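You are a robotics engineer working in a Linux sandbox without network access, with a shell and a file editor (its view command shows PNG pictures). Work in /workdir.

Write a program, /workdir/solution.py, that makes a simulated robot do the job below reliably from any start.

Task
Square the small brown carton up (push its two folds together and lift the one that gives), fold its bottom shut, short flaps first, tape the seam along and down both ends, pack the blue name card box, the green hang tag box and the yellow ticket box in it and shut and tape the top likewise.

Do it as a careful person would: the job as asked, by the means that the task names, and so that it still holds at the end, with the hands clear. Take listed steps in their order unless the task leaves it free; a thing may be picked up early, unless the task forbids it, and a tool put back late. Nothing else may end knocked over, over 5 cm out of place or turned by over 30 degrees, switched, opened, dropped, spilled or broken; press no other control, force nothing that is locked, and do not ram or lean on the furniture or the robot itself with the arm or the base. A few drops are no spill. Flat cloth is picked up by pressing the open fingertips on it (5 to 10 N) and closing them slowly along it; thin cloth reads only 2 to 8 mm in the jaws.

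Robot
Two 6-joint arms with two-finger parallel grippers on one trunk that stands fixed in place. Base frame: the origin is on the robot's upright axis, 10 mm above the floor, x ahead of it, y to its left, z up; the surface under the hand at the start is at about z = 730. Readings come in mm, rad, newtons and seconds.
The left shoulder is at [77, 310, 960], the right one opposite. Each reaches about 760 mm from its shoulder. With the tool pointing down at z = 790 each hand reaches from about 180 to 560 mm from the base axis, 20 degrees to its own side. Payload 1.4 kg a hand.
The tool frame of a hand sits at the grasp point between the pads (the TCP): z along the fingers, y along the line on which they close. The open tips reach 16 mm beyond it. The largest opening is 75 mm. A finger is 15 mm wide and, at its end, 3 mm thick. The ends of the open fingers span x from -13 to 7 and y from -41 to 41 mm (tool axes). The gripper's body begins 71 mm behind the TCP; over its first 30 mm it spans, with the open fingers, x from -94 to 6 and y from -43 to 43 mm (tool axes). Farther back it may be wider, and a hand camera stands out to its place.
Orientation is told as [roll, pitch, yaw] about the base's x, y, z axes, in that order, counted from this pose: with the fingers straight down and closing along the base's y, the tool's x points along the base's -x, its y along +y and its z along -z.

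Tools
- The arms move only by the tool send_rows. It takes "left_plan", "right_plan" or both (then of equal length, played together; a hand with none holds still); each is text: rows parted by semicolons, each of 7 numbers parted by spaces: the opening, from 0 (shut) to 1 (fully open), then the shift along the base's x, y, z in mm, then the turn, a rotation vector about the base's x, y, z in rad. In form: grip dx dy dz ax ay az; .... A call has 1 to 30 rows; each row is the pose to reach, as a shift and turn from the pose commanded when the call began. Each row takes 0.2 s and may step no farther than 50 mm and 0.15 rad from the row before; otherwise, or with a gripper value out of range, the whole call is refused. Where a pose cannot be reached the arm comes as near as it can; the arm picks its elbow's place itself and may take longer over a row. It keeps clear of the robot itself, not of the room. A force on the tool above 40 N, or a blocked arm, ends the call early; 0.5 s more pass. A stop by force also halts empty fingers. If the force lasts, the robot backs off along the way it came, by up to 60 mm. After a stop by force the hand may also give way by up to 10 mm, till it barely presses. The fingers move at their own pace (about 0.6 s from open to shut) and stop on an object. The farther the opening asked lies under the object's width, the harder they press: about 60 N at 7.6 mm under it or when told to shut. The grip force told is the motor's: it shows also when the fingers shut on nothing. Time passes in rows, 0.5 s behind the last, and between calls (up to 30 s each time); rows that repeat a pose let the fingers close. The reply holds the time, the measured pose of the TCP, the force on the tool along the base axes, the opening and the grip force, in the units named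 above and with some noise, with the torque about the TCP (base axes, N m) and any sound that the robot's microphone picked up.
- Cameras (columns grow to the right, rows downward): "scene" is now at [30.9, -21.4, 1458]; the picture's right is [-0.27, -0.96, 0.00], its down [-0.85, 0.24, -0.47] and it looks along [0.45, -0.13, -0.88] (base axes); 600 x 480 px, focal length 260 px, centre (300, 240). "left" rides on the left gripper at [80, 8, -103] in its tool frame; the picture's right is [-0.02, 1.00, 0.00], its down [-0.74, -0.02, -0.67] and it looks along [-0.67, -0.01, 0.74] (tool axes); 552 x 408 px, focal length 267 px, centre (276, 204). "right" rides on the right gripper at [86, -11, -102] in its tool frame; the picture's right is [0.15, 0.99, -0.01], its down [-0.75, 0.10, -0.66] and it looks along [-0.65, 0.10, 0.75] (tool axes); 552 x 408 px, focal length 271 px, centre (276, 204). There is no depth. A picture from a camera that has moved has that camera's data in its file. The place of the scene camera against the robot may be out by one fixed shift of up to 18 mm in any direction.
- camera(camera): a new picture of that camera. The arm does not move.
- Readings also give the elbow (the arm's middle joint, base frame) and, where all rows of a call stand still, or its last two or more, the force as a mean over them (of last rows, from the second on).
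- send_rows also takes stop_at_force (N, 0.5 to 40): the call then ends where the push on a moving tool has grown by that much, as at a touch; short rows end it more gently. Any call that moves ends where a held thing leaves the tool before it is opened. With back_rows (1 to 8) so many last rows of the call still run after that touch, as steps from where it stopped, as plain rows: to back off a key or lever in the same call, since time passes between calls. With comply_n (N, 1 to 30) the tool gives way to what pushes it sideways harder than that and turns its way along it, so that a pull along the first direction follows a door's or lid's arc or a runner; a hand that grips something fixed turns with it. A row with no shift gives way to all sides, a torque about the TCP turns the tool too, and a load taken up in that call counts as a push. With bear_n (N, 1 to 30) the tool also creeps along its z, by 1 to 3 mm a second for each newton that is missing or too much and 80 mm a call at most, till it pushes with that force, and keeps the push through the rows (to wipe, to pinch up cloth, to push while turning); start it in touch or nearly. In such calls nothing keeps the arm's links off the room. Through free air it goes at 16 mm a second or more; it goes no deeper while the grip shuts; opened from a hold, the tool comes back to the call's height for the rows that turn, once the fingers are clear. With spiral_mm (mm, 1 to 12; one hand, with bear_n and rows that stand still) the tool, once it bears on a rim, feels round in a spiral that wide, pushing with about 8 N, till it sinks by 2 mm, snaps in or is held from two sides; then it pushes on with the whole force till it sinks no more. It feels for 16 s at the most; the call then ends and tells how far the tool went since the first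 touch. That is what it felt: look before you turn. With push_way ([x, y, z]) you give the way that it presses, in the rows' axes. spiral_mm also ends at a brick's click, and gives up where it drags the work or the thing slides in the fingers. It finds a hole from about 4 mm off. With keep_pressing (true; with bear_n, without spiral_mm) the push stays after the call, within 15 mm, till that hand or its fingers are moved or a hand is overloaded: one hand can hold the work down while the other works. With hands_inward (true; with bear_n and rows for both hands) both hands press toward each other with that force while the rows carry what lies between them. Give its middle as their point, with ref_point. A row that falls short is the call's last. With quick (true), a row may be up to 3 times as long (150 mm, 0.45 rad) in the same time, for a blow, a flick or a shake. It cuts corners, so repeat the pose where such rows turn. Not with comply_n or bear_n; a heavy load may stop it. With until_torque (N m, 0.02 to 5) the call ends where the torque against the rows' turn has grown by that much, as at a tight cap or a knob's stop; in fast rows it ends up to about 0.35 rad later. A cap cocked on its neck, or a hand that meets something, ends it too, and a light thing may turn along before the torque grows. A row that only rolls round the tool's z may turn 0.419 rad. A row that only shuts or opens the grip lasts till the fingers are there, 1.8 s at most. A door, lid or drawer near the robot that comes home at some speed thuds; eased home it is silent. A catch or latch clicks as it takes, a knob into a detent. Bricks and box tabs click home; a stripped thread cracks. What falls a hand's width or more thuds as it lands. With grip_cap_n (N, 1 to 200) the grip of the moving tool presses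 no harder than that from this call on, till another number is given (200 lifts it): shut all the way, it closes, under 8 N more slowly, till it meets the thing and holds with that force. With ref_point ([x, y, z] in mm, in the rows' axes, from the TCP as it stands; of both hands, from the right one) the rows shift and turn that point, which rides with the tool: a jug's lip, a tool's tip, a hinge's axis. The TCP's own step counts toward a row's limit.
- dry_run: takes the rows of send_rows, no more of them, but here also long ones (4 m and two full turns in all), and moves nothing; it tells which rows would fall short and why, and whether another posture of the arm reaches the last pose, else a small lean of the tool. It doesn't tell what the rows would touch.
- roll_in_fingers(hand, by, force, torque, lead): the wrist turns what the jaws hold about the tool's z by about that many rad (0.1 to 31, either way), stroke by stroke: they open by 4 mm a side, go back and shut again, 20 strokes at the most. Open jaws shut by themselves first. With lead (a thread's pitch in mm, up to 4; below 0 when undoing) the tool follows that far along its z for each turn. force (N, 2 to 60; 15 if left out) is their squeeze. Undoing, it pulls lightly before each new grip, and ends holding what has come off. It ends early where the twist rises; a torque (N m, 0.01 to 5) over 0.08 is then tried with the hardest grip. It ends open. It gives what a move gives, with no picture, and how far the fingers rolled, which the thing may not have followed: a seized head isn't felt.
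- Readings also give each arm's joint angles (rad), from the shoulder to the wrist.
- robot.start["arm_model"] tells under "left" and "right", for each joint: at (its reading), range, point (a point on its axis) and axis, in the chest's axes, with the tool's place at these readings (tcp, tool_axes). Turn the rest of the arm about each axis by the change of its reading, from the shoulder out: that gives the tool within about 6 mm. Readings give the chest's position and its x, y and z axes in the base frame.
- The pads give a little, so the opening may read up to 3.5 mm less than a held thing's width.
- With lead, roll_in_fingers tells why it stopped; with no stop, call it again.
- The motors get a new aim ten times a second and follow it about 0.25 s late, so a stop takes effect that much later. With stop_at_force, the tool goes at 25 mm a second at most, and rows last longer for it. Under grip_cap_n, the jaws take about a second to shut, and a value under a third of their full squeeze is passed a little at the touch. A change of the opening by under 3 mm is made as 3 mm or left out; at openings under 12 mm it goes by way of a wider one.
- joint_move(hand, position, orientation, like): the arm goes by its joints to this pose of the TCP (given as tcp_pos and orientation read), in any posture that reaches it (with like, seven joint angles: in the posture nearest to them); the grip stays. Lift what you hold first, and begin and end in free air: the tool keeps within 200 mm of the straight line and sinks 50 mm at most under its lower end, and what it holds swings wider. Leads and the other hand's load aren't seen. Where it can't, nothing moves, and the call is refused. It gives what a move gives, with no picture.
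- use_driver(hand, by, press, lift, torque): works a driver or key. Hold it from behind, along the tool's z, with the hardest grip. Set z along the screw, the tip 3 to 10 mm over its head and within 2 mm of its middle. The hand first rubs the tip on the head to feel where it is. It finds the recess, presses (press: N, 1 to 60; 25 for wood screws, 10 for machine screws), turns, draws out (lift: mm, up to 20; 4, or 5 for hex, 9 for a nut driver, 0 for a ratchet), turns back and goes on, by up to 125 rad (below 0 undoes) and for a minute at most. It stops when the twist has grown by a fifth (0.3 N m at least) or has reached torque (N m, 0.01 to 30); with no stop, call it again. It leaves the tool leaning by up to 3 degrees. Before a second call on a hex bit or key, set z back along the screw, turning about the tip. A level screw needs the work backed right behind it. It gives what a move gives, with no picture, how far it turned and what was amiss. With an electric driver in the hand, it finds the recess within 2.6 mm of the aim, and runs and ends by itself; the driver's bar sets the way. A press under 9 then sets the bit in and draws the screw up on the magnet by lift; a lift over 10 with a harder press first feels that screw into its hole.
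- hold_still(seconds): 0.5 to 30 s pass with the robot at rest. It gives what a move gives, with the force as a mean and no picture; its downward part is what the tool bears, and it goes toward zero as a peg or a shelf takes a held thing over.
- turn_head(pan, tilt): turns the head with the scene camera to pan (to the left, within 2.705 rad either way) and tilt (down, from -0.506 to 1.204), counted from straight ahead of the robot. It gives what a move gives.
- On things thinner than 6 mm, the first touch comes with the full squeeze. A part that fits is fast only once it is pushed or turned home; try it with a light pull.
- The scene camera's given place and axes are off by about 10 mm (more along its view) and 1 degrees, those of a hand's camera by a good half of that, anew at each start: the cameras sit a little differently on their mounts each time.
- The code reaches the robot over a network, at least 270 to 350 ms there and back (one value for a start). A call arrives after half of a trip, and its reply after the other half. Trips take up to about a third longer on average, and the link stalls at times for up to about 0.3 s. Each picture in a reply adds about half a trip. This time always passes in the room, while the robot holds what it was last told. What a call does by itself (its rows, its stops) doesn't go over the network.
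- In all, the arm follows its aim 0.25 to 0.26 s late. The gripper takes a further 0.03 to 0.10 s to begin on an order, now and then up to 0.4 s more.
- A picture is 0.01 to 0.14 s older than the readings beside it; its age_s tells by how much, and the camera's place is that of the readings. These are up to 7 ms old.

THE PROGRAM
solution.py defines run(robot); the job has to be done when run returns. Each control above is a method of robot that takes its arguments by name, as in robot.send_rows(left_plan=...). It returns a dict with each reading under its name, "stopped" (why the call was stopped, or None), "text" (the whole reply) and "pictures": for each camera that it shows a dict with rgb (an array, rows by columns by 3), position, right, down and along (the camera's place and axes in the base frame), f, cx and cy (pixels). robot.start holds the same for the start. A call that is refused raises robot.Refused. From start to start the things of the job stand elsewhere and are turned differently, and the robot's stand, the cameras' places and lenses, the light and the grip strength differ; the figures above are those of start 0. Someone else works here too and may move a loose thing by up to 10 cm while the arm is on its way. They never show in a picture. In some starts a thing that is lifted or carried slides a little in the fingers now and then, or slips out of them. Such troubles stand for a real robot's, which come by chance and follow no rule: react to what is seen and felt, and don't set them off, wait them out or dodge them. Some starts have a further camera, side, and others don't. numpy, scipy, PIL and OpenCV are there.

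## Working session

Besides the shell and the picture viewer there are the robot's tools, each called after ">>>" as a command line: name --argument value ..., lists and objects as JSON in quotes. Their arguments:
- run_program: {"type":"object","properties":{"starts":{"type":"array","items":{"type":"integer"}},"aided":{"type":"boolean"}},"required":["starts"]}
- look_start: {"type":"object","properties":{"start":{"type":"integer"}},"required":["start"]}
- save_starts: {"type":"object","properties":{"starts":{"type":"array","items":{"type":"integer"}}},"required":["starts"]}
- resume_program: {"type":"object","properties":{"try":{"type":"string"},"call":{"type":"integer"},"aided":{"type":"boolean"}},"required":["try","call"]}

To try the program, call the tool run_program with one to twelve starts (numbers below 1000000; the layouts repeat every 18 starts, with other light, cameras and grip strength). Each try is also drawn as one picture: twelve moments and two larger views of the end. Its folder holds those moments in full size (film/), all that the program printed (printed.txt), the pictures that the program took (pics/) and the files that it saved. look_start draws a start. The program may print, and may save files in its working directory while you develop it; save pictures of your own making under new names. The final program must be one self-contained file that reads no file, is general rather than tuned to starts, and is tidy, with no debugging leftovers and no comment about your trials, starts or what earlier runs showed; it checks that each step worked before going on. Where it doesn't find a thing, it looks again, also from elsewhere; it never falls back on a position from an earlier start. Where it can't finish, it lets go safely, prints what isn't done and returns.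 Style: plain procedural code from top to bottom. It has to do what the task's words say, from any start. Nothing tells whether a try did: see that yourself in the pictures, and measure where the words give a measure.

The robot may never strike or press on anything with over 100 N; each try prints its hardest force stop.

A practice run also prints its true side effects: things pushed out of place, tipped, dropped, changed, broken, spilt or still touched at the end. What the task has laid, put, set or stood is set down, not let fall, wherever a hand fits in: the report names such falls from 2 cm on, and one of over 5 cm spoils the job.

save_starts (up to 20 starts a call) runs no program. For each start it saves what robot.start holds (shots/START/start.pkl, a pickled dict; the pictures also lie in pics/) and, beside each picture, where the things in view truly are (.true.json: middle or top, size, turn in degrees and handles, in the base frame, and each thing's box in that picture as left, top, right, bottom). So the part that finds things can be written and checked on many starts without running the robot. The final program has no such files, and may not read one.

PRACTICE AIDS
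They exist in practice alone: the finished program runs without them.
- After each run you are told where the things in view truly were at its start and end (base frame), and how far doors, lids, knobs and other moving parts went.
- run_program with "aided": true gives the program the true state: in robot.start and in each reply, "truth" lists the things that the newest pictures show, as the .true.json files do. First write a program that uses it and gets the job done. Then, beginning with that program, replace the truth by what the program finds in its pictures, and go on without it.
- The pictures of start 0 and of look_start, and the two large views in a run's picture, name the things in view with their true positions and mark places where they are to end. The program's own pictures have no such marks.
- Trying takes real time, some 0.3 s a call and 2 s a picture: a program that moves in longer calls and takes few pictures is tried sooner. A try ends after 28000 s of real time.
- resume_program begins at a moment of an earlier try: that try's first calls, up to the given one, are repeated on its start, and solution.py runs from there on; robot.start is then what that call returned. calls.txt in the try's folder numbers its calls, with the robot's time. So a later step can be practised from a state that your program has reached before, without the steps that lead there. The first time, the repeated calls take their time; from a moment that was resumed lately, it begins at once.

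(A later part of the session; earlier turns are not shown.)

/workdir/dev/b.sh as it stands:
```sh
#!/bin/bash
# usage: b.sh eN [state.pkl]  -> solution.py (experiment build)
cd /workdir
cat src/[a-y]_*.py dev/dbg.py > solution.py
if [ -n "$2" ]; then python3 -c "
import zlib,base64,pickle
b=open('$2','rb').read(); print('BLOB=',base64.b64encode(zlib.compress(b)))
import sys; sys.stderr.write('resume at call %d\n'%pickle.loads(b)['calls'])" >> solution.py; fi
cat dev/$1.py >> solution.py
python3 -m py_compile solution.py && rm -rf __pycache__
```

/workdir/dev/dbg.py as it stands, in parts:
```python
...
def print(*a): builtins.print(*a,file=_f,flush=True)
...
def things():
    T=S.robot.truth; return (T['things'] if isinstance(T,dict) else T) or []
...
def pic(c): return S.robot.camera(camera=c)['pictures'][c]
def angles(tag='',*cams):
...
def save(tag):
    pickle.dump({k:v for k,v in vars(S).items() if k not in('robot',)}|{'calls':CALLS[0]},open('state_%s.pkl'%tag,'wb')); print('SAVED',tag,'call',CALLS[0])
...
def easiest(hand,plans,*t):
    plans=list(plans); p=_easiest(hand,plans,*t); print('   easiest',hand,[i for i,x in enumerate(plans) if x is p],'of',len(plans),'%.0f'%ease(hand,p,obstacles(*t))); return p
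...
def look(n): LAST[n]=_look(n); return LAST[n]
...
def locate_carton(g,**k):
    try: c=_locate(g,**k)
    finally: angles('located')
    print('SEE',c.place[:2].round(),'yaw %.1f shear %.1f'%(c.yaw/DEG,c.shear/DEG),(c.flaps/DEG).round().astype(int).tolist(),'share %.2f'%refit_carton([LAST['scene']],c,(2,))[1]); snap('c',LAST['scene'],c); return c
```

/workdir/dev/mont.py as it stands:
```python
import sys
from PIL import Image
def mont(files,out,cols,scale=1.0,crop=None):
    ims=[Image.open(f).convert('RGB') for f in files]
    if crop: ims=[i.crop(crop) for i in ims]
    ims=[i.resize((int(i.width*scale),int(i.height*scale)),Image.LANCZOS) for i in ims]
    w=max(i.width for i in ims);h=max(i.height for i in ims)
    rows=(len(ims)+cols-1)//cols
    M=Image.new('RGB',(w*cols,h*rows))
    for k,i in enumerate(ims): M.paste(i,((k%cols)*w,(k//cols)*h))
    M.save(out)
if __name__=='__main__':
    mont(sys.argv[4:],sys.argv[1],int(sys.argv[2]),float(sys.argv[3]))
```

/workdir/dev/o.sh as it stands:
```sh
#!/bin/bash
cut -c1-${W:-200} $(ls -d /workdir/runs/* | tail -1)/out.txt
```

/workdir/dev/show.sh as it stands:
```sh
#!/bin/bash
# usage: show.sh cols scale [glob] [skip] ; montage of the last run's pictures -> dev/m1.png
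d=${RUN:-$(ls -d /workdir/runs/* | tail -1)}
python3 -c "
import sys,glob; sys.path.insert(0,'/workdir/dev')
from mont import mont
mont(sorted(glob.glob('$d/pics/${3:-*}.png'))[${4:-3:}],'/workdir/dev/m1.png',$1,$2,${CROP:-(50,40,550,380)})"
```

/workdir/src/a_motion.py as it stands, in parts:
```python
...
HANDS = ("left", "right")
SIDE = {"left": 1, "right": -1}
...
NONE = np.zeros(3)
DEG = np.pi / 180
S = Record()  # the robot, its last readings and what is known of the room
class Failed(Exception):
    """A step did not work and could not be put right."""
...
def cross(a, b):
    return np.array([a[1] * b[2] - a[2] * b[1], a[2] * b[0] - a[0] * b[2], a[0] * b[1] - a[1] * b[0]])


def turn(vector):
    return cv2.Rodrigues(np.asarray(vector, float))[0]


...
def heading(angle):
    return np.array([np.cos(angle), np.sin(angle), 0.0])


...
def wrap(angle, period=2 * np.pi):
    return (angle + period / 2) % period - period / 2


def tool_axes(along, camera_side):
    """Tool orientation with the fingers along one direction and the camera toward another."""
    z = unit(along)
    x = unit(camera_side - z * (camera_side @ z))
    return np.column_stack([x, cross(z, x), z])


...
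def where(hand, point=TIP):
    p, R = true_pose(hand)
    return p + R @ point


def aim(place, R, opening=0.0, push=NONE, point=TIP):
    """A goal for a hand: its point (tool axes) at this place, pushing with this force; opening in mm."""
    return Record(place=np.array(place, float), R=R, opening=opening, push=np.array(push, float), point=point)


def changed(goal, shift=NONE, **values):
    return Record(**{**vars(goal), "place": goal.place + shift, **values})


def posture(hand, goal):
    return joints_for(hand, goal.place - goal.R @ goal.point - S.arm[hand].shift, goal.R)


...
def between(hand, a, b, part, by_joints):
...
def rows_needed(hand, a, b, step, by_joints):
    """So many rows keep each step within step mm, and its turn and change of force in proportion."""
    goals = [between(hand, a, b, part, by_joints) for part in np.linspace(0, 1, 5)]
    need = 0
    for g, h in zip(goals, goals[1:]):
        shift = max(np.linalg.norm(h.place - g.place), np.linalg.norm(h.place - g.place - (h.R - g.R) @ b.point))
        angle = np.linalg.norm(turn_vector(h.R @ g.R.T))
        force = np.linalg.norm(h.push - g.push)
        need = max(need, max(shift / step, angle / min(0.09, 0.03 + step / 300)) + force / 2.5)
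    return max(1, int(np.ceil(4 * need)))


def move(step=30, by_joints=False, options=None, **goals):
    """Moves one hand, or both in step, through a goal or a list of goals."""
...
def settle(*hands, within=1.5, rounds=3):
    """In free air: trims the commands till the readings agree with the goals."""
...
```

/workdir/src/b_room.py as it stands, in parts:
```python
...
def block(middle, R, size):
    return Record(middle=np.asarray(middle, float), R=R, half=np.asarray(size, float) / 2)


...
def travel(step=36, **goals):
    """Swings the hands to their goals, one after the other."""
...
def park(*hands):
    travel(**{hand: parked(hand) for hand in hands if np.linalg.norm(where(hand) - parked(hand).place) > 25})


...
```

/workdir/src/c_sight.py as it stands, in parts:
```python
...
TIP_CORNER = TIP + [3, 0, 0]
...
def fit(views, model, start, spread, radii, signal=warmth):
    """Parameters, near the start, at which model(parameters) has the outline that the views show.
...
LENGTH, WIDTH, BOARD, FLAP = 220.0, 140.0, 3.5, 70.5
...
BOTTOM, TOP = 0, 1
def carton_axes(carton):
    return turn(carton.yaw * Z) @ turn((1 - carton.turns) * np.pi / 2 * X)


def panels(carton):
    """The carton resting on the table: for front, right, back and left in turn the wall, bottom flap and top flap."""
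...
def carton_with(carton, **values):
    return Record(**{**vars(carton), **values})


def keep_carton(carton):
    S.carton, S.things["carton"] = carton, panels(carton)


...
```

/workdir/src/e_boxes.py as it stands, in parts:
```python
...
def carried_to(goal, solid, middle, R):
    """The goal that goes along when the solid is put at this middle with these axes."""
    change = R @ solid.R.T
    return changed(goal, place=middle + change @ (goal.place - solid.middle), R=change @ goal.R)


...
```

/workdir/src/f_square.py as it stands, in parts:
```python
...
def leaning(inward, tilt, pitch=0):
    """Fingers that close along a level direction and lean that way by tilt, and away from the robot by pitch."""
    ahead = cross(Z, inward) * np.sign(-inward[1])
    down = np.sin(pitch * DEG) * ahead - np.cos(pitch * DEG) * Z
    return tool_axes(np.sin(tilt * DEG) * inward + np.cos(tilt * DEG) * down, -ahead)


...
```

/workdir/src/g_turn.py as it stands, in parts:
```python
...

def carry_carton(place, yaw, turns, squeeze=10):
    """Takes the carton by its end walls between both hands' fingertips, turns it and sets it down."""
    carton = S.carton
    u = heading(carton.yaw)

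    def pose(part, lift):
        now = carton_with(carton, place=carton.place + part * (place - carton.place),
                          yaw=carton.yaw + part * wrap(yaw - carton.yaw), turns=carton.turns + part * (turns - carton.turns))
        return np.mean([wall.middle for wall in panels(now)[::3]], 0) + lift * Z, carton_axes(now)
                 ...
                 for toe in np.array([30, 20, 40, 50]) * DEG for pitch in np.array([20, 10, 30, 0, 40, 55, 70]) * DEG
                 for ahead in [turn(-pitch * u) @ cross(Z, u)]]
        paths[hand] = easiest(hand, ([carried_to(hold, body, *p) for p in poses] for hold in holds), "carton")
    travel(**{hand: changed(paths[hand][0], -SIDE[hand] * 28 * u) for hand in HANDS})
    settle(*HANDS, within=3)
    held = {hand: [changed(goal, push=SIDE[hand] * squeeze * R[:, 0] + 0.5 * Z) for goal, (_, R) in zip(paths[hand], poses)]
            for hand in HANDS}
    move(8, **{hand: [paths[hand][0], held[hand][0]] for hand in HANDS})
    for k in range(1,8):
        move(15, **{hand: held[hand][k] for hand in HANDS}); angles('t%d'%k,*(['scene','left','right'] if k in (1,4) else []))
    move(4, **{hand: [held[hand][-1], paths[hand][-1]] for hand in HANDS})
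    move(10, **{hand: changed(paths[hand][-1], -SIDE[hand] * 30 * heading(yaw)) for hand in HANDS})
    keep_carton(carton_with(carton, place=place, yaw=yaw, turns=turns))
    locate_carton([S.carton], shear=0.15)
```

```bash
cd /workdir && dev/o.sh
```

```text
   easiest left [2] of 28 14
   easiest right [0] of 28 15
   109 l [434.  61. 827.] err [-0.   0.2  0.4] F [1. 1. 2.]
   110 r [ 397. -219.  827.] err [-0.4 -0.6 -0.8] F [-0. -1.  2.]
   111 l [430.  34. 827.] err [-1.4 -0.5  0.1] F [ 1. 10.  0.]
   111 r [ 401. -191.  827.] err [ 1.  -1.6 -0.8] F [ -2. -11.   2.]
   112 l [430.  34. 841.] err [-0.3 -1.2  0.2] F [ 2.  8. -3.]
   112 r [ 401. -191.  841.] err [ 2.9 -2.2 -1.7] F [ 0. -9. -3.]
## 115 t1 310.7 R[ 333 -542  766] y7 t0 bbf=0 btf=0 bw=90 fbf=0 lbf=0 ltf=0 lw=90 rbf=-0 rtf=-0 rw=90
   116 l [435.  35. 868.] err [-13.2  -6.4   9.6] F [-0.  6. -1.]
   116 r [ 404. -190.  868.] err [ 7.5 -0.   3.5] F [ 0. -6. -1.]
## 116 t2 313.7 R[ 333 -542  766] y7 t0 bbf=0 btf=0 bw=107 fbf=0 lbf=0 ltf=0 lw=73 rbf=-0 rtf=-0 rw=73
   117 l [440.  35. 887.] err [-19.  -16.2  15.8] F [-1.  2. -2.]
   117 r [ 408. -189.  887.] err [-5.1 13.   1.2] F [ 2. -2. -3.]
## 117 t3 315.3 R[ 333 -542  766] y7 t0 bbf=0 btf=0 bw=120 fbf=0 lbf=0 ltf=0 lw=60 rbf=-0 rtf=-0 rw=60
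   118 l [444.  36. 897.] err [-16.9 -18.9  13.9] F [-3.  0. -1.]
   118 r [ 411. -188.  897.] err [-7.  15.8  3.5] F [-2.  0. -1.]
## 121 t4 316.9 S[400 -13 739] y-92 t0 bbf=0 btf=0 bw=104 fbf=0 ftf=1 lbf=0 ltf=0 lw=76 rbf=-0 rtf=-0 rw=76
   122 l [448.  37. 897.] err [-14.5 -21.   13.2] F [-2.  1.  0.]
   122 r [ 413. -187.  897.] err [-5.7 16.6  7.3] F [-1. -0.  1.]
## 122 t5 320.0 S[400 -13 739] y-92 t0 bbf=0 btf=0 bw=104 fbf=0 ftf=1 lbf=0 ltf=0 lw=76 rbf=-0 rtf=-0 rw=76
   123 l [451.  38. 888.] err [-11.1 -22.7  16.4] F [-2. -2.  2.]
   123 r [ 415. -186.  888.] err [-3.9 16.5  6.7] F [-4.  1.  1.]
## 123 t6 321.7 S[400 -13 739] y-92 t0 bbf=0 btf=1 bw=105 fbf=0 ftf=1 lbf=0 ltf=0 lw=75 rbf=-0 rtf=-0 rw=75
   124 l [452.  40. 869.] err [ -0.4 -26.4  31.9] F [-3. -1.  5.]
   124 r [ 415. -184.  869.] err [ 2.8 15.5 18.2] F [ 0. -3.  3.]
## 124 t7 323.3 S[400 -13 740] y-92 t2 bbf=0 btf=3 bw=110 fbf=0 ftf=2 lbf=0 ltf=1 lw=70 rbf=-0 rtf=0 rw=70
   125 l [452.  40. 853.] err [  6.1 -22.1  38.5] F [ 0. -5.  9.]
   125 r [ 415. -184.  853.] err [13.3  5.4 26.6] F [-0. -1.  7.]
   126 l [457.  69. 853.] err [ 1.  -3.2  3.8] F [-3. -2.  2.]
   126 r [ 410. -214.  853.] err [-1.   0.4 -0.9] F [-2.  2.  1.]
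   127 l [ 270.  480. 1028.] err [-0.9 -0.5 -1.3] F [ 0. -0. -2.]
   128 r [ 233. -483. 1039.] err [-1.7  3.  -7.7] F [-0. -1. -0.]
## 129 located 339.2 R[ 333 -542  766] y7 t0 S[408  61 739] y-83 t0 lbf=0 lw=59
  File "solution.py", line 1251, in carry_carton
    locate_carton([S.carton], shear=0.15)
    ~~~~~~~~~~~~~^^^^^^^^^^^^^^^^^^^^^^^^
  File "solution.py", line 1325, in locate_carton
    try: c=_locate(g,**k)
           ~~~~~~~^^^^^^^
  File "solution.py", line 975, in locate_carton
    raise Failed("the carton is not as it should be")
<run_path>.Failed: the carton is not as it should be

SAVED crash call 129
```

```bash
cd /workdir && CROP="(50,20,550,340)" dev/show.sh 3 1 "*" 0:3
```

```text
(no output)
```

View /workdir/dev/m1.png

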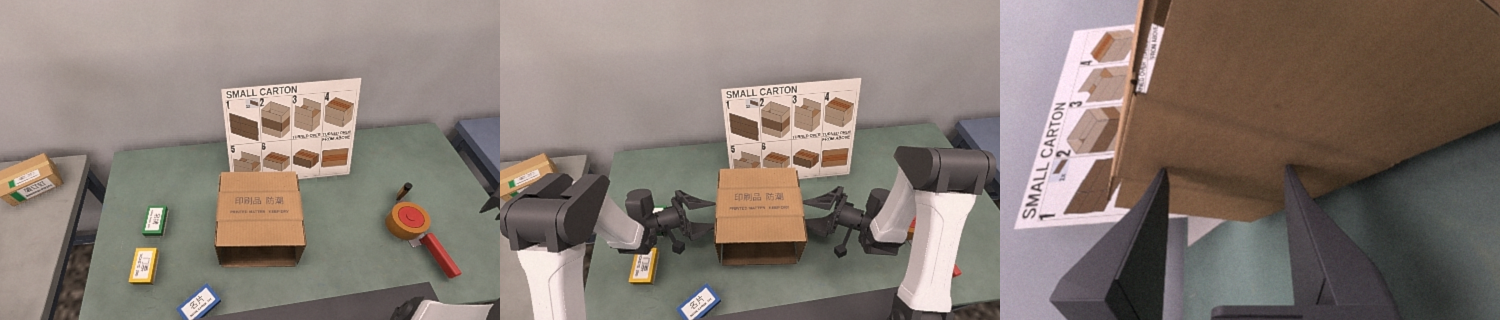

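```bash
cd /workdir && sed -i "s/squeeze=10/squeeze=5/; s/\['scene','left','right'\] if k in (1,4)/['scene'] if k in (2,4)/" src/g_turn.py && dev/b.sh e9 runs/021_start4/state_sq.pkl
```

```text
resume at call 108
```

>>> resume_program --try "021_start4" --call 108 --aided true

```text
start 4: the program ran to its end; ended at 337 s after 17 calls; force stops 0; side effects: none; picture: runs/023_start4/film.png
truly, at the start (base frame, mm): small brown carton middle [332.0, -135.0, 739.0], turned -93.0 degrees; blue name card box middle [216.0, 116.0, 753.0], turned -56.0 degrees; small brown carton inside top [293.0, -133.0, 810.0], turned -93.0 degrees; green hang tag box middle [467.0, 128.0, 753.0], turned -155.0 degrees; yellow ticket box middle [349.0, 198.0, 753.0], turned 151.0 degrees; small brown carton left wall middle [334.0, -95.0, 745.0], turned to 2.0 degrees (shut 90.0, open 0.0); small brown carton left bottom flap middle [257.0, -91.0, 745.0], turned to 0.0 degrees (shut 90.0, open 0.0); small brown carton front bottom flap middle [251.0, -131.0, 739.0], turned to 0.0 degrees (shut 90.0, open 0.0); small brown carton left top flap middle [412.0, -100.0, 745.0], turned to 0.0 degrees (shut 90.0, open 0.0); small brown carton front top flap middle [413.0, -140.0, 739.0], turned to 0.0 degrees (shut 90.0, open 0.0); small brown carton back wall middle [324.0, -275.0, 747.0], turned to 178.0 degrees (shut 90.0, open 0.0); small brown carton back bottom flap middle [243.0, -270.0, 747.0], turned to 0.0 degrees (shut 90.0, open 0.0); small brown carton back top flap middle [405.0, -280.0, 747.0], turned to 0.0 degrees (shut 90.0, open 0.0); leaflet middle [698.0, -227.0, 870.0], turned -92.0 degrees
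truly, at the end (base frame, mm): blue name card box middle [216.0, 116.0, 753.0], turned -56.0 degrees; green hang tag box middle [496.0, 240.0, 753.0], turned 172.0 degrees; yellow ticket box middle [349.0, 266.0, 753.0], turned 172.0 degrees; red tape gun middle [333.0, -542.0, 766.0], turned 7.0 degrees; small brown carton right bottom flap middle [285.0, -133.0, 800.0], turned to -0.0 degrees (shut 90.0, open 0.0)
truly, parts that move: small brown carton left wall turns from 90 (shut) to 0 (open) degrees: 2 at the start, 2 to 74.6 on the way, 50 at the end; small brown carton left bottom flap turns from 90 (shut) to 0 (open) degrees: 0 at the start, 0 to 0 on the way, -0 at the end; small brown carton front bottom flap turns from 90 (shut) to 0 (open) degrees: 0 at the start, 0 to 0.4 on the way, 0.4 at the end; small brown carton left top flap turns from 90 (shut) to 0 (open) degrees: 0 at the start, 0 to 1.6 on the way, 0.5 at the end; small brown carton front top flap turns from 90 (shut) to 0 (open) degrees: 0 at the start, 0 to 0 on the way, 0 at the end; small brown carton back wall turns from 90 (shut) to 0 (open) degrees: 178 at the start, 90 to 178 on the way, 130 at the end; small brown carton back bottom flap turns from 90 (shut) to 0 (open) degrees: 0 at the start, 0 to 0 on the way, 0 at the end; small brown carton back top flap turns from 90 (shut) to 0 (open) degrees: 0 at the start, 0 to 8.4 on the way, 1.6 at the end
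```

```bash
cd /workdir && dev/o.sh
```

```text
   easiest left [2] of 28 14
   easiest right [0] of 28 15
   109 l [434.  61. 827.] err [-0.5 -0.   0.1] F [0. 1. 2.]
   110 r [ 397. -219.  827.] err [-0.3 -0.9 -0.6] F [-1. -1.  2.]
   111 l [430.  34. 827.] err [-1.1  0.8 -1.6] F [1. 5. 0.]
   111 r [ 401. -191.  827.] err [ 0.2 -1.8 -0.2] F [-1. -6.  2.]
   112 l [430.  34. 841.] err [ 0.5  0.2 -0.4] F [ 2.  4. -3.]
   112 r [ 401. -191.  841.] err [ 2.1 -2.3 -0.7] F [ 1. -6. -3.]
## 112 t1 310.4 R[ 333 -542  766] y7 t0 bbf=0 btf=0 bw=90 fbf=0 lbf=0 ltf=0 rbf=-0 rtf=-0
   113 l [435.  35. 868.] err [-4.3 -1.8  5.1] F [ 1.  2. -2.]
   113 r [ 404. -190.  868.] err [ 2.4  0.7 -0.2] F [-0. -3. -2.]
## 114 t2 312.1 R[ 333 -542  766] y7 t0 bbf=0 btf=0 bw=104 fbf=0 lbf=0 rbf=-0 rtf=-0
   115 l [440.  35. 887.] err [-7.  -5.   7.9] F [ 1.  0. -1.]
   115 r [ 408. -189.  887.] err [-1.7  4.2  0. ] F [-1. -2. -2.]
## 115 t3 314.1 R[ 333 -542  766] y7 t0 bbf=0 btf=0 bw=110 fbf=0 lbf=0 rbf=-0 rtf=-0
   116 l [444.  36. 897.] err [-7.  -7.6  8.4] F [-2.  0.  0.]
   116 r [ 411. -188.  897.] err [-3.9  8.4  1.4] F [-2.  1. -1.]
## 117 t4 315.7 R[ 333 -542  766] y7 t0 bbf=0 btf=0 bw=105 fbf=0 lbf=-0 ltf=0 lw=75 rbf=-0 rtf=-0
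   118 l [448.  37. 897.] err [-5.5 -9.3  9. ] F [-0. -0.  0.]
   118 r [ 413. -187.  897.] err [-2.9  8.3  3.9] F [-2.  0.  0.]
## 118 t5 317.8 R[ 333 -542  766] y7 t0 bbf=0 btf=0 bw=105 fbf=0 lbf=-0 ltf=0 lw=75 rbf=-0 rtf=-0
   119 l [451.  38. 888.] err [ -5.3 -10.2   7. ] F [-3. -1.  0.]
   119 r [ 415. -186.  888.] err [-1.9  8.6  4.7] F [-3.  1.  1.]
## 119 t6 319.4 R[ 333 -542  766] y7 t0 bbf=0 btf=0 bw=105 fbf=0 lbf=-0 ltf=0 lw=75 rbf=-0 rtf=-0
   120 l [452.  40. 869.] err [  2.3 -14.7  24. ] F [-3. -0.  3.]
   120 r [ 415. -184.  869.] err [ 7.4  6.8 18.6] F [-2. -1.  4.]
## 120 t7 321.0 R[ 333 -542  766] y7 t0 bbf=0 btf=8 bw=105 fbf=0 lbf=-0 ltf=2 lw=75 rbf=-0 rtf=-0
   121 l [452.  40. 853.] err [ 10.5 -10.8  33.5] F [ 1. -2.  6.]
   121 r [ 415. -184.  853.] err [11.2  2.9 29.6] F [-2. -1.  8.]
   122 l [457.  69. 853.] err [  0.7 -13.7  17.1] F [-2. -1.  1.]
   122 r [ 410. -214.  853.] err [ 5.8  4.9 16.3] F [-1.  0.  3.]
   123 l [ 270.  480. 1028.] err [-0.7  0.  -1.1] F [2. 0. 1.]
   124 r [ 233. -483. 1039.] err [-1.5  2.1 -6.5] F [ 1. -1.  1.]
## 125 located 336.5 R[ 333 -542  766] y7 t0 rbf=-0
  File "solution.py", line 1251, in carry_carton
    locate_carton([S.carton], shear=0.15)
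    ~~~~~~~~~~~~~^^^^^^^^^^^^^^^^^^^^^^^^
  File "solution.py", line 1325, in locate_carton
    try: c=_locate(g,**k)
           ~~~~~~~^^^^^^^
  File "solution.py", line 975, in locate_carton
    raise Failed("the carton is not as it should be")
<run_path>.Failed: the carton is not as it should be

SAVED crash call 125
```

```bash
cd /workdir && python3 -c "
import sys,glob; sys.path.insert(0,'dev')
from mont import mont
f=sorted(glob.glob('runs/022_start4/pics/*scene.png'))[1:2]+sorted(glob.glob('runs/023_start4/pics/*scene.png'))[1:3]
mont(f,'dev/m1.png',3,2.1,(190,150,440,310))"
```

```text
(no output)
```

View /workdir/dev/m1.png

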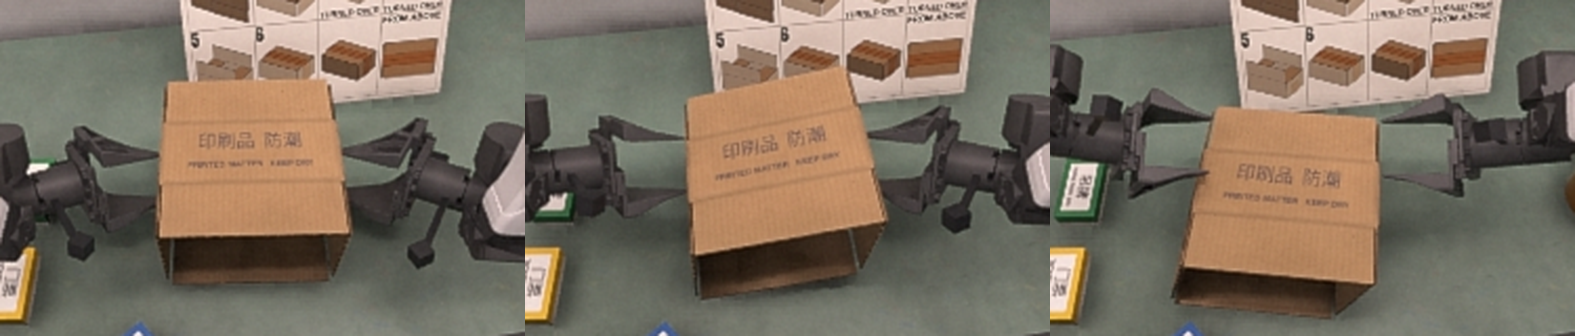

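```bash
cd /workdir && python3 - <<'E'
s=open('src/a_motion.py').read()
s=s.replace('''        force = np.linalg.norm(h.push - g.push)
        need = max(need, max(shift / step, angle / min(0.09, 0.03 + step / 300)) + force / 2.5)''','''        wrist = np.abs((posture(hand, h) - posture(hand, g))[3:] * [250, 180, 60]).max()
        need = max(need, max(shift / step, wrist / step, angle / 0.09) + np.linalg.norm(h.push - g.push) / 2.5)''')
open('src/a_motion.py','w').write(s)
E
sed -i "s/move(15, \*\*{hand: held/move(4, **{hand: held/" src/g_turn.py && dev/b.sh e9 runs/021_start4/state_sq.pkl
```

```text
resume at call 108
```

>>> resume_program --try "021_start4" --call 108 --aided true

```text
start 4: the program ran to its end; ended at 368 s after 19 calls; force stops 0; side effects: none; picture: runs/024_start4/film.png
truly, at the start (base frame, mm): small brown carton middle [332.0, -135.0, 739.0], turned -93.0 degrees; blue name card box middle [216.0, 116.0, 753.0], turned -56.0 degrees; small brown carton inside top [293.0, -133.0, 810.0], turned -93.0 degrees; green hang tag box middle [467.0, 128.0, 753.0], turned -155.0 degrees; yellow ticket box middle [349.0, 198.0, 753.0], turned 151.0 degrees; small brown carton left wall middle [334.0, -95.0, 745.0], turned to 2.0 degrees (shut 90.0, open 0.0); small brown carton left bottom flap middle [257.0, -91.0, 745.0], turned to 0.0 degrees (shut 90.0, open 0.0); small brown carton front bottom flap middle [251.0, -131.0, 739.0], turned to 0.0 degrees (shut 90.0, open 0.0); small brown carton left top flap middle [412.0, -100.0, 745.0], turned to 0.0 degrees (shut 90.0, open 0.0); small brown carton front top flap middle [413.0, -140.0, 739.0], turned to 0.0 degrees (shut 90.0, open 0.0); small brown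 carton back wall middle [324.0, -275.0, 747.0], turned to 178.0 degrees (shut 90.0, open 0.0); small brown carton back bottom flap middle [243.0, -270.0, 747.0], turned to 0.0 degrees (shut 90.0, open 0.0); small brown carton back top flap middle [405.0, -280.0, 747.0], turned to 0.0 degrees (shut 90.0, open 0.0); leaflet middle [698.0, -227.0, 870.0], turned -92.0 degrees
truly, at the end (base frame, mm): small brown carton middle [392.0, -7.0, 739.0], turned -97.0 degrees; blue name card box middle [216.0, 116.0, 753.0], turned -56.0 degrees; green hang tag box middle [496.0, 240.0, 753.0], turned 172.0 degrees; yellow ticket box middle [349.0, 266.0, 753.0], turned 172.0 degrees; red tape gun middle [333.0, -542.0, 766.0], turned 7.0 degrees; small brown carton right bottom flap middle [297.0, -143.0, 800.0], turned to -0.0 degrees (shut 90.0, open 0.0)
truly, parts that move: small brown carton left wall turns from 90 (shut) to 0 (open) degrees: 2 at the start, 2 to 75.1 on the way, 49.4 at the end; small brown carton left bottom flap turns from 90 (shut) to 0 (open) degrees: 0 at the start, 0 to 0 on the way, 0 at the end; small brown carton front bottom flap turns from 90 (shut) to 0 (open) degrees: 0 at the start, 0 to 0.6 on the way, 0.5 at the end; small brown carton left top flap turns from 90 (shut) to 0 (open) degrees: 0 at the start, 0 to 0.8 on the way, 0.8 at the end; small brown carton front top flap turns from 90 (shut) to 0 (open) degrees: 0 at the start, 0 to 0 on the way, 0 at the end; small brown carton back wall turns from 90 (shut) to 0 (open) degrees: 178 at the start, 89.7 to 178 on the way, 130.6 at the end; small brown carton back bottom flap turns from 90 (shut) to 0 (open) degrees: 0 at the start, 0 to 0.1 on the way, 0.1 at the end; small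 brown carton back top flap turns from 90 (shut) to 0 (open) degrees: 0 at the start, 0 to 5.7 on the way, 1.5 at the end
```

```bash
cd /workdir && dev/o.sh
```

```text
   easiest left [2] of 28 14
   easiest right [0] of 28 15
   109 l [434.  61. 827.] err [-0.   0.2  0.4] F [1. 1. 2.]
   110 r [ 397. -219.  827.] err [-0.4 -0.6 -0.8] F [-0. -1.  2.]
   111 l [430.  34. 827.] err [-0.3  1.1 -1.4] F [ 1.  6. -0.]
   111 r [ 401. -191.  827.] err [ 1.7 -1.6 -0.2] F [-0. -6.  2.]
   112 l [430.  34. 841.] err [-0.3  0.9 -0.1] F [ 2.  5. -3.]
   112 r [ 401. -191.  841.] err [ 2.7 -1.8 -1.4] F [ 1. -6. -4.]
## 112 t1 311.4 R[ 333 -542  766] y7 t0 bbf=0 btf=0 bw=90 fbf=0 lbf=0 ltf=0 rbf=-0 rtf=-0
   114 l [435.  35. 868.] err [-5.3 -2.3  5.2] F [ 0.  2. -0.]
   114 r [ 404. -190.  868.] err [ 1.7 -0.3 -0.7] F [-1. -3. -1.]
## 115 t2 320.0 R[ 333 -542  766] y7 t0 bbf=0 btf=0 bw=103 fbf=1 lbf=0 ltf=0 rbf=-0 rtf=-0
   117 l [440.  35. 887.] err [-6.1 -6.2  6.7] F [-1.  0. -1.]
   117 r [ 408. -189.  887.] err [-2.4  4.7 -0.7] F [-0. -1. -2.]
## 117 t3 328.7 R[ 333 -542  766] y7 t0 bbf=0 btf=0 bw=112 fbf=1 lbf=0 ltf=0 rbf=-0 rtf=-0
   118 l [444.  36. 897.] err [-6.2 -9.5  9.3] F [-2. -0.  0.]
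   118 r [ 411. -188.  897.] err [-1.   7.3  3.7] F [-2.  1.  0.]
## 119 t4 335.0 R[ 333 -542  766] y7 t0 bbf=0 btf=0 bw=105 fbf=0 lbf=0 ltf=0 lw=75 rbf=-0 rtf=-0
   120 l [448.  37. 897.] err [ -5.7 -10.8   9.8] F [-2. -1.  0.]
   120 r [ 413. -187.  897.] err [-1.7  7.4  3.3] F [-1.  1.  0.]
## 120 t5 341.3 R[ 333 -542  766] y7 t0 bbf=0 btf=0 bw=105 fbf=0 lbf=0 ltf=0 lw=75 rbf=-0 rtf=-0
   121 l [451.  38. 888.] err [ -5.2 -11.8   8.4] F [-2. -1.  0.]
   121 r [ 415. -186.  888.] err [-1.6  8.3  3. ] F [-2.  1.  1.]
## 121 t6 346.7 R[ 333 -542  766] y7 t0 bbf=0 btf=0 bw=105 fbf=0 lbf=0 ltf=0 lw=75 rbf=-0 rtf=-0
   122 l [452.  40. 869.] err [  3.5 -15.9  26.4] F [-3. -0.  5.]
   122 r [ 415. -184.  869.] err [ 6.1  7.6 19. ] F [-2. -2.  4.]
## 122 t7 351.7 R[ 333 -542  766] y7 t0 bbf=0 btf=5 bw=106 fbf=0 lbf=0 ltf=0 lw=74 rbf=-0 rtf=-1
   123 l [452.  40. 853.] err [  9.2 -14.7  38.1] F [ 1. -2.  8.]
   123 r [ 415. -184.  853.] err [11.5  5.1 31.6] F [-1. -1.  8.]
   124 l [457.  69. 853.] err [3.8 1.7 6.2] F [-3.  1.  0.]
   124 r [ 410. -214.  853.] err [ 5.  -0.7  9.8] F [-2.  0.  1.]
   125 l [ 270.  480. 1028.] err [-0.4 -3.2 -1.3] F [ 1. -0.  0.]
   126 r [ 233. -483. 1039.] err [-3.3  1.5 -5.8] F [ 2. -0. -0.]
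## 127 located 367.4 R[ 333 -542  766] y7 t0 S[392  -7 739] y-97 t0 rbf=-0
  File "solution.py", line 1251, in carry_carton
    locate_carton([S.carton], shear=0.15)
    ~~~~~~~~~~~~~^^^^^^^^^^^^^^^^^^^^^^^^
  File "solution.py", line 1325, in locate_carton
    try: c=_locate(g,**k)
           ~~~~~~~^^^^^^^
  File "solution.py", line 975, in locate_carton
    raise Failed("the carton is not as it should be")
<run_path>.Failed: the carton is not as it should be

SAVED crash call 127
```

```bash
cd /workdir && cp src/g_turn.py /tmp/g.py && python3 - <<'E'
s=open('src/g_turn.py').read()
s=s.replace("    for k in range(1,8):\n","""    pic('left'); move(8, **{hand: held[hand][1] for hand in HANDS}); angles('t1','left')
    for part in np.linspace(0,1,7)[1:]:
        move(8, **{hand: between(hand,held[hand][1],held[hand][2],part,False) for hand in HANDS}); angles('p','left'); print([(t['name'][19:],t['centre']) for t in things() if 'bottom' in t['name']])
    return
    for k in range(1,8):
""")
open('src/g_turn.py','w').write(s)
E
dev/b.sh e9 runs/021_start4/state_sq.pkl; cp /tmp/g.py src/g_turn.py
```

```text
resume at call 108
```

>>> resume_program --try "021_start4" --call 108 --aided true

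```text
start 4: the program ran to its end; ended at 324 s after 18 calls; force stops 0; side effects: small carton right is still touched; small carton left is still touched; picture: runs/025_start4/film.png
truly, at the start (base frame, mm): small brown carton middle [332.0, -135.0, 739.0], turned -93.0 degrees; blue name card box middle [216.0, 116.0, 753.0], turned -56.0 degrees; small brown carton inside top [293.0, -133.0, 810.0], turned -93.0 degrees; green hang tag box middle [467.0, 128.0, 753.0], turned -155.0 degrees; yellow ticket box middle [349.0, 198.0, 753.0], turned 151.0 degrees; small brown carton left wall middle [334.0, -95.0, 745.0], turned to 2.0 degrees (shut 90.0, open 0.0); small brown carton left bottom flap middle [257.0, -91.0, 745.0], turned to 0.0 degrees (shut 90.0, open 0.0); small brown carton front bottom flap middle [251.0, -131.0, 739.0], turned to 0.0 degrees (shut 90.0, open 0.0); small brown carton left top flap middle [412.0, -100.0, 745.0], turned to 0.0 degrees (shut 90.0, open 0.0); small brown carton front top flap middle [413.0, -140.0, 739.0], turned to 0.0 degrees (shut 90.0, open 0.0); small brown carton back wall middle [324.0, -275.0, 747.0], turned to 178.0 degrees (shut 90.0, open 0.0); small brown carton back bottom flap middle [243.0, -270.0, 747.0], turned to 0.0 degrees (shut 90.0, open 0.0); small brown carton back top flap middle [405.0, -280.0, 747.0], turned to 0.0 degrees (shut 90.0, open 0.0); leaflet middle [698.0, -227.0, 870.0], turned -92.0 degrees
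truly, at the end (base frame, mm): small brown carton middle [415.0, -69.0, 759.0], turned -94.0 degrees; blue name card box middle [216.0, 116.0, 753.0], turned -56.0 degrees; green hang tag box middle [496.0, 240.0, 753.0], turned 172.0 degrees; yellow ticket box middle [349.0, 266.0, 753.0], turned 172.0 degrees; small brown carton right wall middle [410.0, -182.0, 850.0], turned to 77.3 degrees (shut 90.0, open 0.0); small brown carton left wall middle [424.0, 38.0, 812.0], turned to 77.3 degrees (shut 90.0, open 0.0); small brown carton right bottom flap middle [333.0, -176.0, 852.0], turned to -0.0 degrees (shut 90.0, open 0.0); small brown carton right top flap middle [487.0, -187.0, 848.0], turned to -0.0 degrees (shut 90.0, open 0.0); small brown carton left top flap middle [502.0, 33.0, 810.0], turned to 0.0 degrees (shut 90.0, open 0.0); small brown carton left bottom flap middle [347.0, 44.0, 814.0], turned to 0.0 degrees (shut 90.0, open 0.0); small brown carton back wall middle [419.0, -75.0, 903.0], turned to 102.7 degrees (shut 90.0, open 0.0); small brown carton back bottom flap middle [338.0, -69.0, 905.0], turned to 0.0 degrees (shut 90.0, open 0.0); small brown carton back top flap middle [500.0, -80.0, 900.0], turned to 0.0 degrees (shut 90.0, open 0.0); small brown carton front bottom flap middle [334.0, -63.0, 762.0], turned to 0.0 degrees (shut 90.0, open 0.0); leaflet middle [698.0, -227.0, 870.0], turned -92.0 degrees; red tape gun middle [333.0, -542.0, 766.0], turned 7.0 degrees
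truly, parts that move: small brown carton left wall turns from 90 (shut) to 0 (open) degrees: 2 at the start, 2 to 90.5 on the way, 77.3 at the end; small brown carton left bottom flap turns from 90 (shut) to 0 (open) degrees: 0 at the start, 0 to 0 on the way, 0 at the end; small brown carton front bottom flap turns from 90 (shut) to 0 (open) degrees: 0 at the start, 0 to 0 on the way, 0 at the end; small brown carton left top flap turns from 90 (shut) to 0 (open) degrees: 0 at the start, 0 to 0 on the way, 0 at the end; small brown carton front top flap turns from 90 (shut) to 0 (open) degrees: 0 at the start, 0 to 1.3 on the way, 1.3 at the end; small brown carton back wall turns from 90 (shut) to 0 (open) degrees: 178 at the start, 89.5 to 178 on the way, 102.7 at the end; small brown carton back bottom flap turns from 90 (shut) to 0 (open) degrees: 0 at the start, 0 to 0 on the way, 0 at the end; small brown carton back top flap turns from 90 (shut) to 0 (open) degrees: 0 at the start, 0 to 0 on the way, 0 at the end
```

```bash
cd /workdir && dev/o.sh | grep -v "##"; CROP="(76,40,476,300)" dev/show.sh 4 0.9 "*left" 0:
```

```text
   easiest left [2] of 28 14
   easiest right [0] of 28 15
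   109 l [434.  61. 827.] err [0.1 0.4 0.3] F [1. 1. 2.]
   110 r [ 397. -219.  827.] err [-1.8 -0.8 -1. ] F [0. 1. 1.]
   111 l [430.  34. 827.] err [-2.3  1.  -2.3] F [ 0.  5. -0.]
   111 r [ 401. -191.  827.] err [ 2.  -2.2 -0.5] F [-1. -5.  1.]
   113 l [430.  34. 841.] err [-0.8  0.6 -1.2] F [ 2.  6. -2.]
   113 r [ 401. -191.  841.] err [ 2.7 -2.2 -0.1] F [ 1. -5. -3.]
   115 l [431.  34. 845.] err [-1.4  0.5 -1. ] F [ 1.  5. -3.]
   115 r [ 401. -191.  845.] err [ 2.9 -2.7 -0.8] F [ 1. -5. -2.]
[('left bottom flap', [359.0, 47.0, 832.0]), ('right bottom flap', [328.0, -175.0, 832.0]), ('back bottom flap', [343.0, -64.0, 904.0]), ('front bottom flap', [337.0, -63.0, 760.0])]
   117 l [432.  34. 850.] err [-1.9  0.1  0.4] F [ 0.  5. -4.]
   117 r [ 402. -191.  850.] err [ 2.7 -3.  -1.7] F [ 1. -5. -3.]
[('left bottom flap', [359.0, 46.0, 841.0]), ('right bottom flap', [328.0, -175.0, 838.0]), ('back bottom flap', [345.0, -65.0, 912.0]), ('front bottom flap', [334.0, -63.0, 769.0])]
   119 l [433.  34. 854.] err [-2.2 -0.1  1.4] F [ 0.  4. -3.]
   119 r [ 403. -191.  854.] err [ 2.1 -1.1 -1. ] F [-1. -3. -2.]
[('right bottom flap', [330.0, -176.0, 837.0]), ('left bottom flap', [349.0, 45.0, 812.0]), ('back bottom flap', [337.0, -67.0, 896.0]), ('front bottom flap', [335.0, -64.0, 753.0])]
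   121 l [434.  34. 859.] err [-3.1 -1.5  2.9] F [ 0.  3. -2.]
   121 r [ 403. -191.  859.] err [ 4.  -1.9 -0.2] F [ 1. -3. -3.]
[('right bottom flap', [332.0, -177.0, 843.0]), ('left bottom flap', [350.0, 44.0, 814.0]), ('back bottom flap', [339.0, -68.0, 901.0]), ('front bottom flap', [335.0, -64.0, 757.0])]
   123 l [435.  34. 863.] err [-4.5 -1.7  4.2] F [ 1.  2. -1.]
   123 r [ 404. -191.  863.] err [ 4.5 -1.3  0.9] F [ 1. -3. -2.]
[('right bottom flap', [332.0, -176.0, 849.0]), ('left bottom flap', [349.0, 44.0, 814.0]), ('back bottom flap', [339.0, -68.0, 903.0]), ('front bottom flap', [335.0, -64.0, 760.0])]
   125 l [435.  35. 868.] err [-6.  -2.1  4.9] F [ 0.  3. -1.]
   125 r [ 404. -190.  868.] err [ 3.9 -0.4  0.4] F [ 1. -4. -1.]
[('right bottom flap', [333.0, -176.0, 852.0]), ('left bottom flap', [347.0, 44.0, 814.0]), ('back bottom flap', [338.0, -69.0, 905.0]), ('front bottom flap', [334.0, -63.0, 762.0])]
SAVED up call 126
```

View /workdir/dev/m1.png

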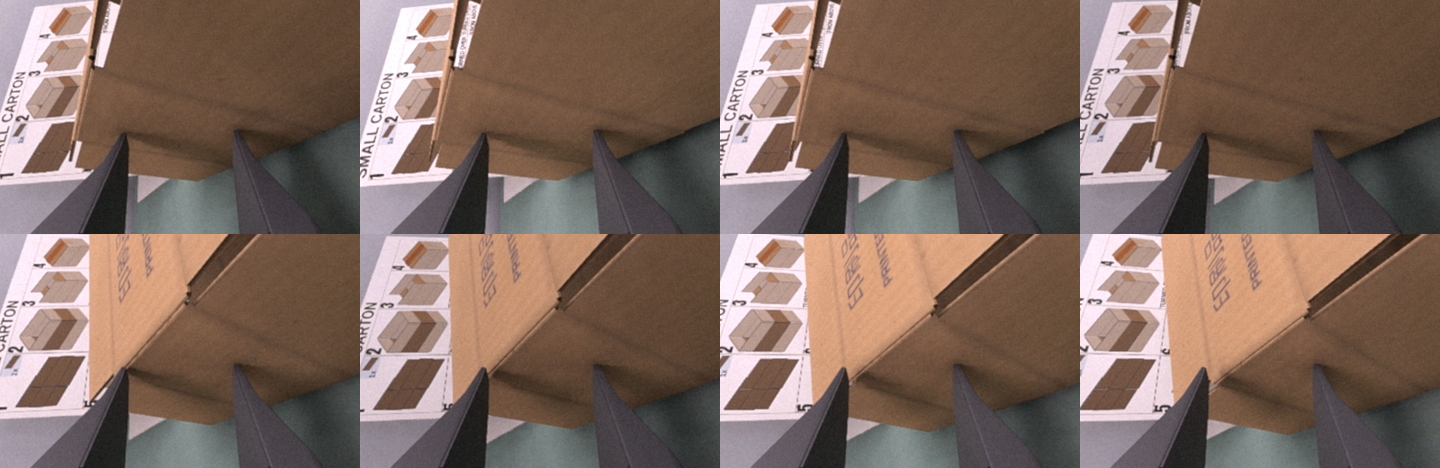

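```bash
cd /workdir && cat > src/g_turn.py <<'E'

# ---------------------------------------------------------------- turning the carton over

def moved(solids, about, shift, change):
    return [block(about + shift + change @ (solid.middle - about), change @ solid.R, 2 * solid.half) for solid in solids]


def middle_of(carton):
    return np.mean([wall.middle for wall in panels(carton)[::3]], 0)


def still_held(carton, lift):
    """Whether the scene camera sees the carton where the hands should have it."""
    solids, middle = panels(carton), middle_of(carton)
    off, share = fit([look("scene")], lambda v: moved(solids, middle, v[:3] + lift * Z, turn(v[3:])), np.zeros(6),
                     [6, 6, 4, 0.04, 0.04, 0.04], (8, 5, 3, 2))
    print("   held", off / [1, 1, 1, DEG, DEG, DEG], share, np.linalg.norm(where('left', TIP_CORNER) - where('right', TIP_CORNER)))
    return share > 0.35 and np.linalg.norm(off[:3]) < 16 and np.linalg.norm(off[3:]) < 9 * DEG


def carry_carton(place, yaw, turns):
    """Takes the carton by its end walls between both hands' fingertips, turns it and sets it down."""
    carton = carton_with(S.carton, shear=np.pi / 2)
    u, lift = heading(carton.yaw), 12
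    stages = [carton_with(carton, place=carton.place + part * (place - carton.place),
                          yaw=carton.yaw + part * wrap(yaw - carton.yaw), turns=carton.turns + part * (turns - carton.turns))
              for part in np.linspace(0, 1, 7)]
    poses = [(middle_of(stage) + up * Z, carton_axes(stage))
             for stage, up in [(carton, 0), *((stage, lift) for stage in stages), (stages[-1], -2)]]
    body = block(*poses[0], NONE)
    higher = 10 * (cross(u, Z) if carton.turns % 2 else Z) * (turns != carton.turns)
    paths = {}
    for hand in HANDS:
        inward = SIDE[hand] * u
        holds = [aim(body.middle + higher - (LENGTH / 2 + BOARD) * inward,
                     tool_axes(np.cos(toe) * inward + np.sin(toe) * ahead, -ahead), 66, point=TIP_CORNER)
                 for toe in np.array([30, 20, 40, 50]) * DEG for pitch in np.array([20, 10, 30, 0, 40, 55, 70]) * DEG
                 for ahead in [turn(-pitch * u) @ cross(Z, u)]]
        path = easiest(hand, ([carried_to(hold, body, *pose) for pose in poses] for hold in holds), "carton")
        paths[hand] = [changed(goal, push=SIDE[hand] * 6 * R[:, 0] + 0.7 * Z) for goal, (_, R) in zip(path, poses)]
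    travel(**{hand: changed(paths[hand][0], -SIDE[hand] * 32 * u, push=NONE) for hand in HANDS})
    settle(*HANDS, within=3)
    move(8, **{hand: [changed(paths[hand][0], push=NONE), *paths[hand][:2]] for hand in HANDS})
    for k, stage in enumerate(stages[1:]):
        move(12, **{hand: paths[hand][k + 2] for hand in HANDS})
        if not still_held(stage, lift):
            break
    else:
        move(4, **{hand: paths[hand][-1] for hand in HANDS})
    move(8, **{hand: [changed(S.arm[hand].goal, -SIDE[hand] * out * heading(stage.yaw), push=NONE) for out in (0, 45)]
               for hand in HANDS})
    S.things["carton"] = panels(carton) + panels(stages[-1])
    locate_carton([stages[-1], carton, carton_with(carton, shear=70 * DEG)], shear=0.15)


def turn_carton_to(turns):
    for attempt in range(6):
        if S.carton.turns == turns:
            return
        carry_carton(S.work.place, S.work.yaw, S.carton.turns + 1)
    raise Failed("the carton cannot be turned over")
E
cat > src/h_fold.py <<'E'

# ---------------------------------------------------------------- folding the flaps

FRONT, RIGHT, BACK, LEFT = range(4)


def upper_end():
    return BOTTOM if S.carton.turns == 1 else TOP


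def on_flap(k, angle, radius):
    """The place on an upper flap's outer face at this distance from its hinge, and the way that shuts it."""
    wall = panels(S.carton)[3 * k]
    inward, c, s = wall.R[:, 1], np.cos(angle * DEG), np.sin(angle * DEG)
    hinge, way = wall.middle + wall.half[2] * Z + BOARD / 2 * inward, c * inward - s * Z
    return hinge + radius * (c * Z + s * inward) - BOARD * way, way


def set_flaps(ks, angle):
    flaps = S.carton.flaps.copy()
    flaps[upper_end(), ks] = angle * DEG
    keep_carton(carton_with(S.carton, flaps=flaps))


def fold_short_flaps(overbend=135):
    """Both hands fold the short flaps at once, well past level, as the card springs back."""
    u = heading(S.carton.yaw)

    def pusher(hand, angle, pitch, force):
        place, way = on_flap(LEFT if hand == "left" else RIGHT, angle, 50)
        return aim(place - way, leaning(SIDE[hand] * u, np.interp(angle, [0, 90], [42, 20]), pitch), push=force * way)

    angles_ = [0, 15, 30, 45, 60, 75, 90, 105, 120, overbend]
    paths = {hand: easiest(hand, ([pusher(hand, a, pitch, min(3, a / 12)) for a in angles_] for pitch in (10, 18, 26, 34)), "carton")
             for hand in HANDS}
    travel(**{hand: changed(paths[hand][0], -SIDE[hand] * 25 * u) for hand in HANDS})
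    settle(*HANDS, within=3)
    for k in (0,3,6,8):
        move(6, **{hand: paths[hand][k:{0:3,3:6,6:8,8:10}[k]] for hand in HANDS}); angles('short','scene')
    move(10, **{hand: [changed(goal, push=NONE) for goal in paths[hand][:-5:-1]] + [changed(paths[hand][6], 100 * Z, push=NONE)] for hand in HANDS})
    set_flaps([LEFT, RIGHT], 90)
E
cat > dev/e9.py <<'E'
def main(robot):
    VERB[0]=0; turn_carton_to(1); save('up'); VERB[0]=1
    fold_short_flaps(); park(*HANDS); angles('after','scene'); save('short')
E
dev/b.sh e9 runs/021_start4/state_sq.pkl
```

```text
resume at call 108
```

>>> resume_program --try "021_start4" --call 108 --aided true

```text
start 4: the program ran to its end; ended at 482 s after 54 calls; force stops 0; side effects: none; picture: runs/026_start4/film.png
truly, at the start (base frame, mm): small brown carton middle [332.0, -135.0, 739.0], turned -93.0 degrees; blue name card box middle [216.0, 116.0, 753.0], turned -56.0 degrees; small brown carton inside top [293.0, -133.0, 810.0], turned -93.0 degrees; green hang tag box middle [467.0, 128.0, 753.0], turned -155.0 degrees; yellow ticket box middle [349.0, 198.0, 753.0], turned 151.0 degrees; small brown carton left wall middle [334.0, -95.0, 745.0], turned to 2.0 degrees (shut 90.0, open 0.0); small brown carton left bottom flap middle [257.0, -91.0, 745.0], turned to 0.0 degrees (shut 90.0, open 0.0); small brown carton front bottom flap middle [251.0, -131.0, 739.0], turned to 0.0 degrees (shut 90.0, open 0.0); small brown carton left top flap middle [412.0, -100.0, 745.0], turned to 0.0 degrees (shut 90.0, open 0.0); small brown carton front top flap middle [413.0, -140.0, 739.0], turned to 0.0 degrees (shut 90.0, open 0.0); small brown carton back wall middle [324.0, -275.0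, 747.0], turned to 178.0 degrees (shut 90.0, open 0.0); small brown carton back bottom flap middle [243.0, -270.0, 747.0], turned to 0.0 degrees (shut 90.0, open 0.0); small brown carton back top flap middle [405.0, -280.0, 747.0], turned to 0.0 degrees (shut 90.0, open 0.0); leaflet middle [698.0, -227.0, 870.0], turned -92.0 degrees
truly, at the end (base frame, mm): small brown carton middle [352.0, -51.0, 739.0], turned -86.0 degrees; blue name card box middle [216.0, 116.0, 753.0], turned -56.0 degrees; green hang tag box middle [496.0, 240.0, 753.0], turned 172.0 degrees; yellow ticket box middle [349.0, 266.0, 753.0], turned 172.0 degrees; red tape gun middle [333.0, -542.0, 766.0], turned 7.0 degrees; small brown carton right bottom flap middle [284.0, -180.0, 809.0], turned to 0.0 degrees (shut 90.0, open 0.0); small brown carton back bottom flap middle [273.0, -80.0, 880.0], turned to 0.2 degrees (shut 90.0, open 0.0)
truly, parts that move: small brown carton left wall turns from 90 (shut) to 0 (open) degrees: 2 at the start, 2 to 109.5 on the way, 80.5 at the end; small brown carton left bottom flap turns from 90 (shut) to 0 (open) degrees: 0 at the start, 0 to 0 on the way, 0 at the end; small brown carton front bottom flap turns from 90 (shut) to 0 (open) degrees: 0 at the start, 0 to 1.3 on the way, 1.1 at the end; small brown carton left top flap turns from 90 (shut) to 0 (open) degrees: 0 at the start, 0 to 1.5 on the way, 1.4 at the end; small brown carton front top flap turns from 90 (shut) to 0 (open) degrees: 0 at the start, 0 to 1.8 on the way, 1.2 at the end; small brown carton back wall turns from 90 (shut) to 0 (open) degrees: 178 at the start, 70.5 to 178 on the way, 99.5 at the end; small brown carton back bottom flap turns from 90 (shut) to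 0 (open) degrees: 0 at the start, 0 to 0.2 on the way, 0.2 at the end; small brown carton back top flap turns from 90 (shut) to 0 (open) degrees: 0 at the start, 0 to 0.1 on the way, 0.1 at the end
```

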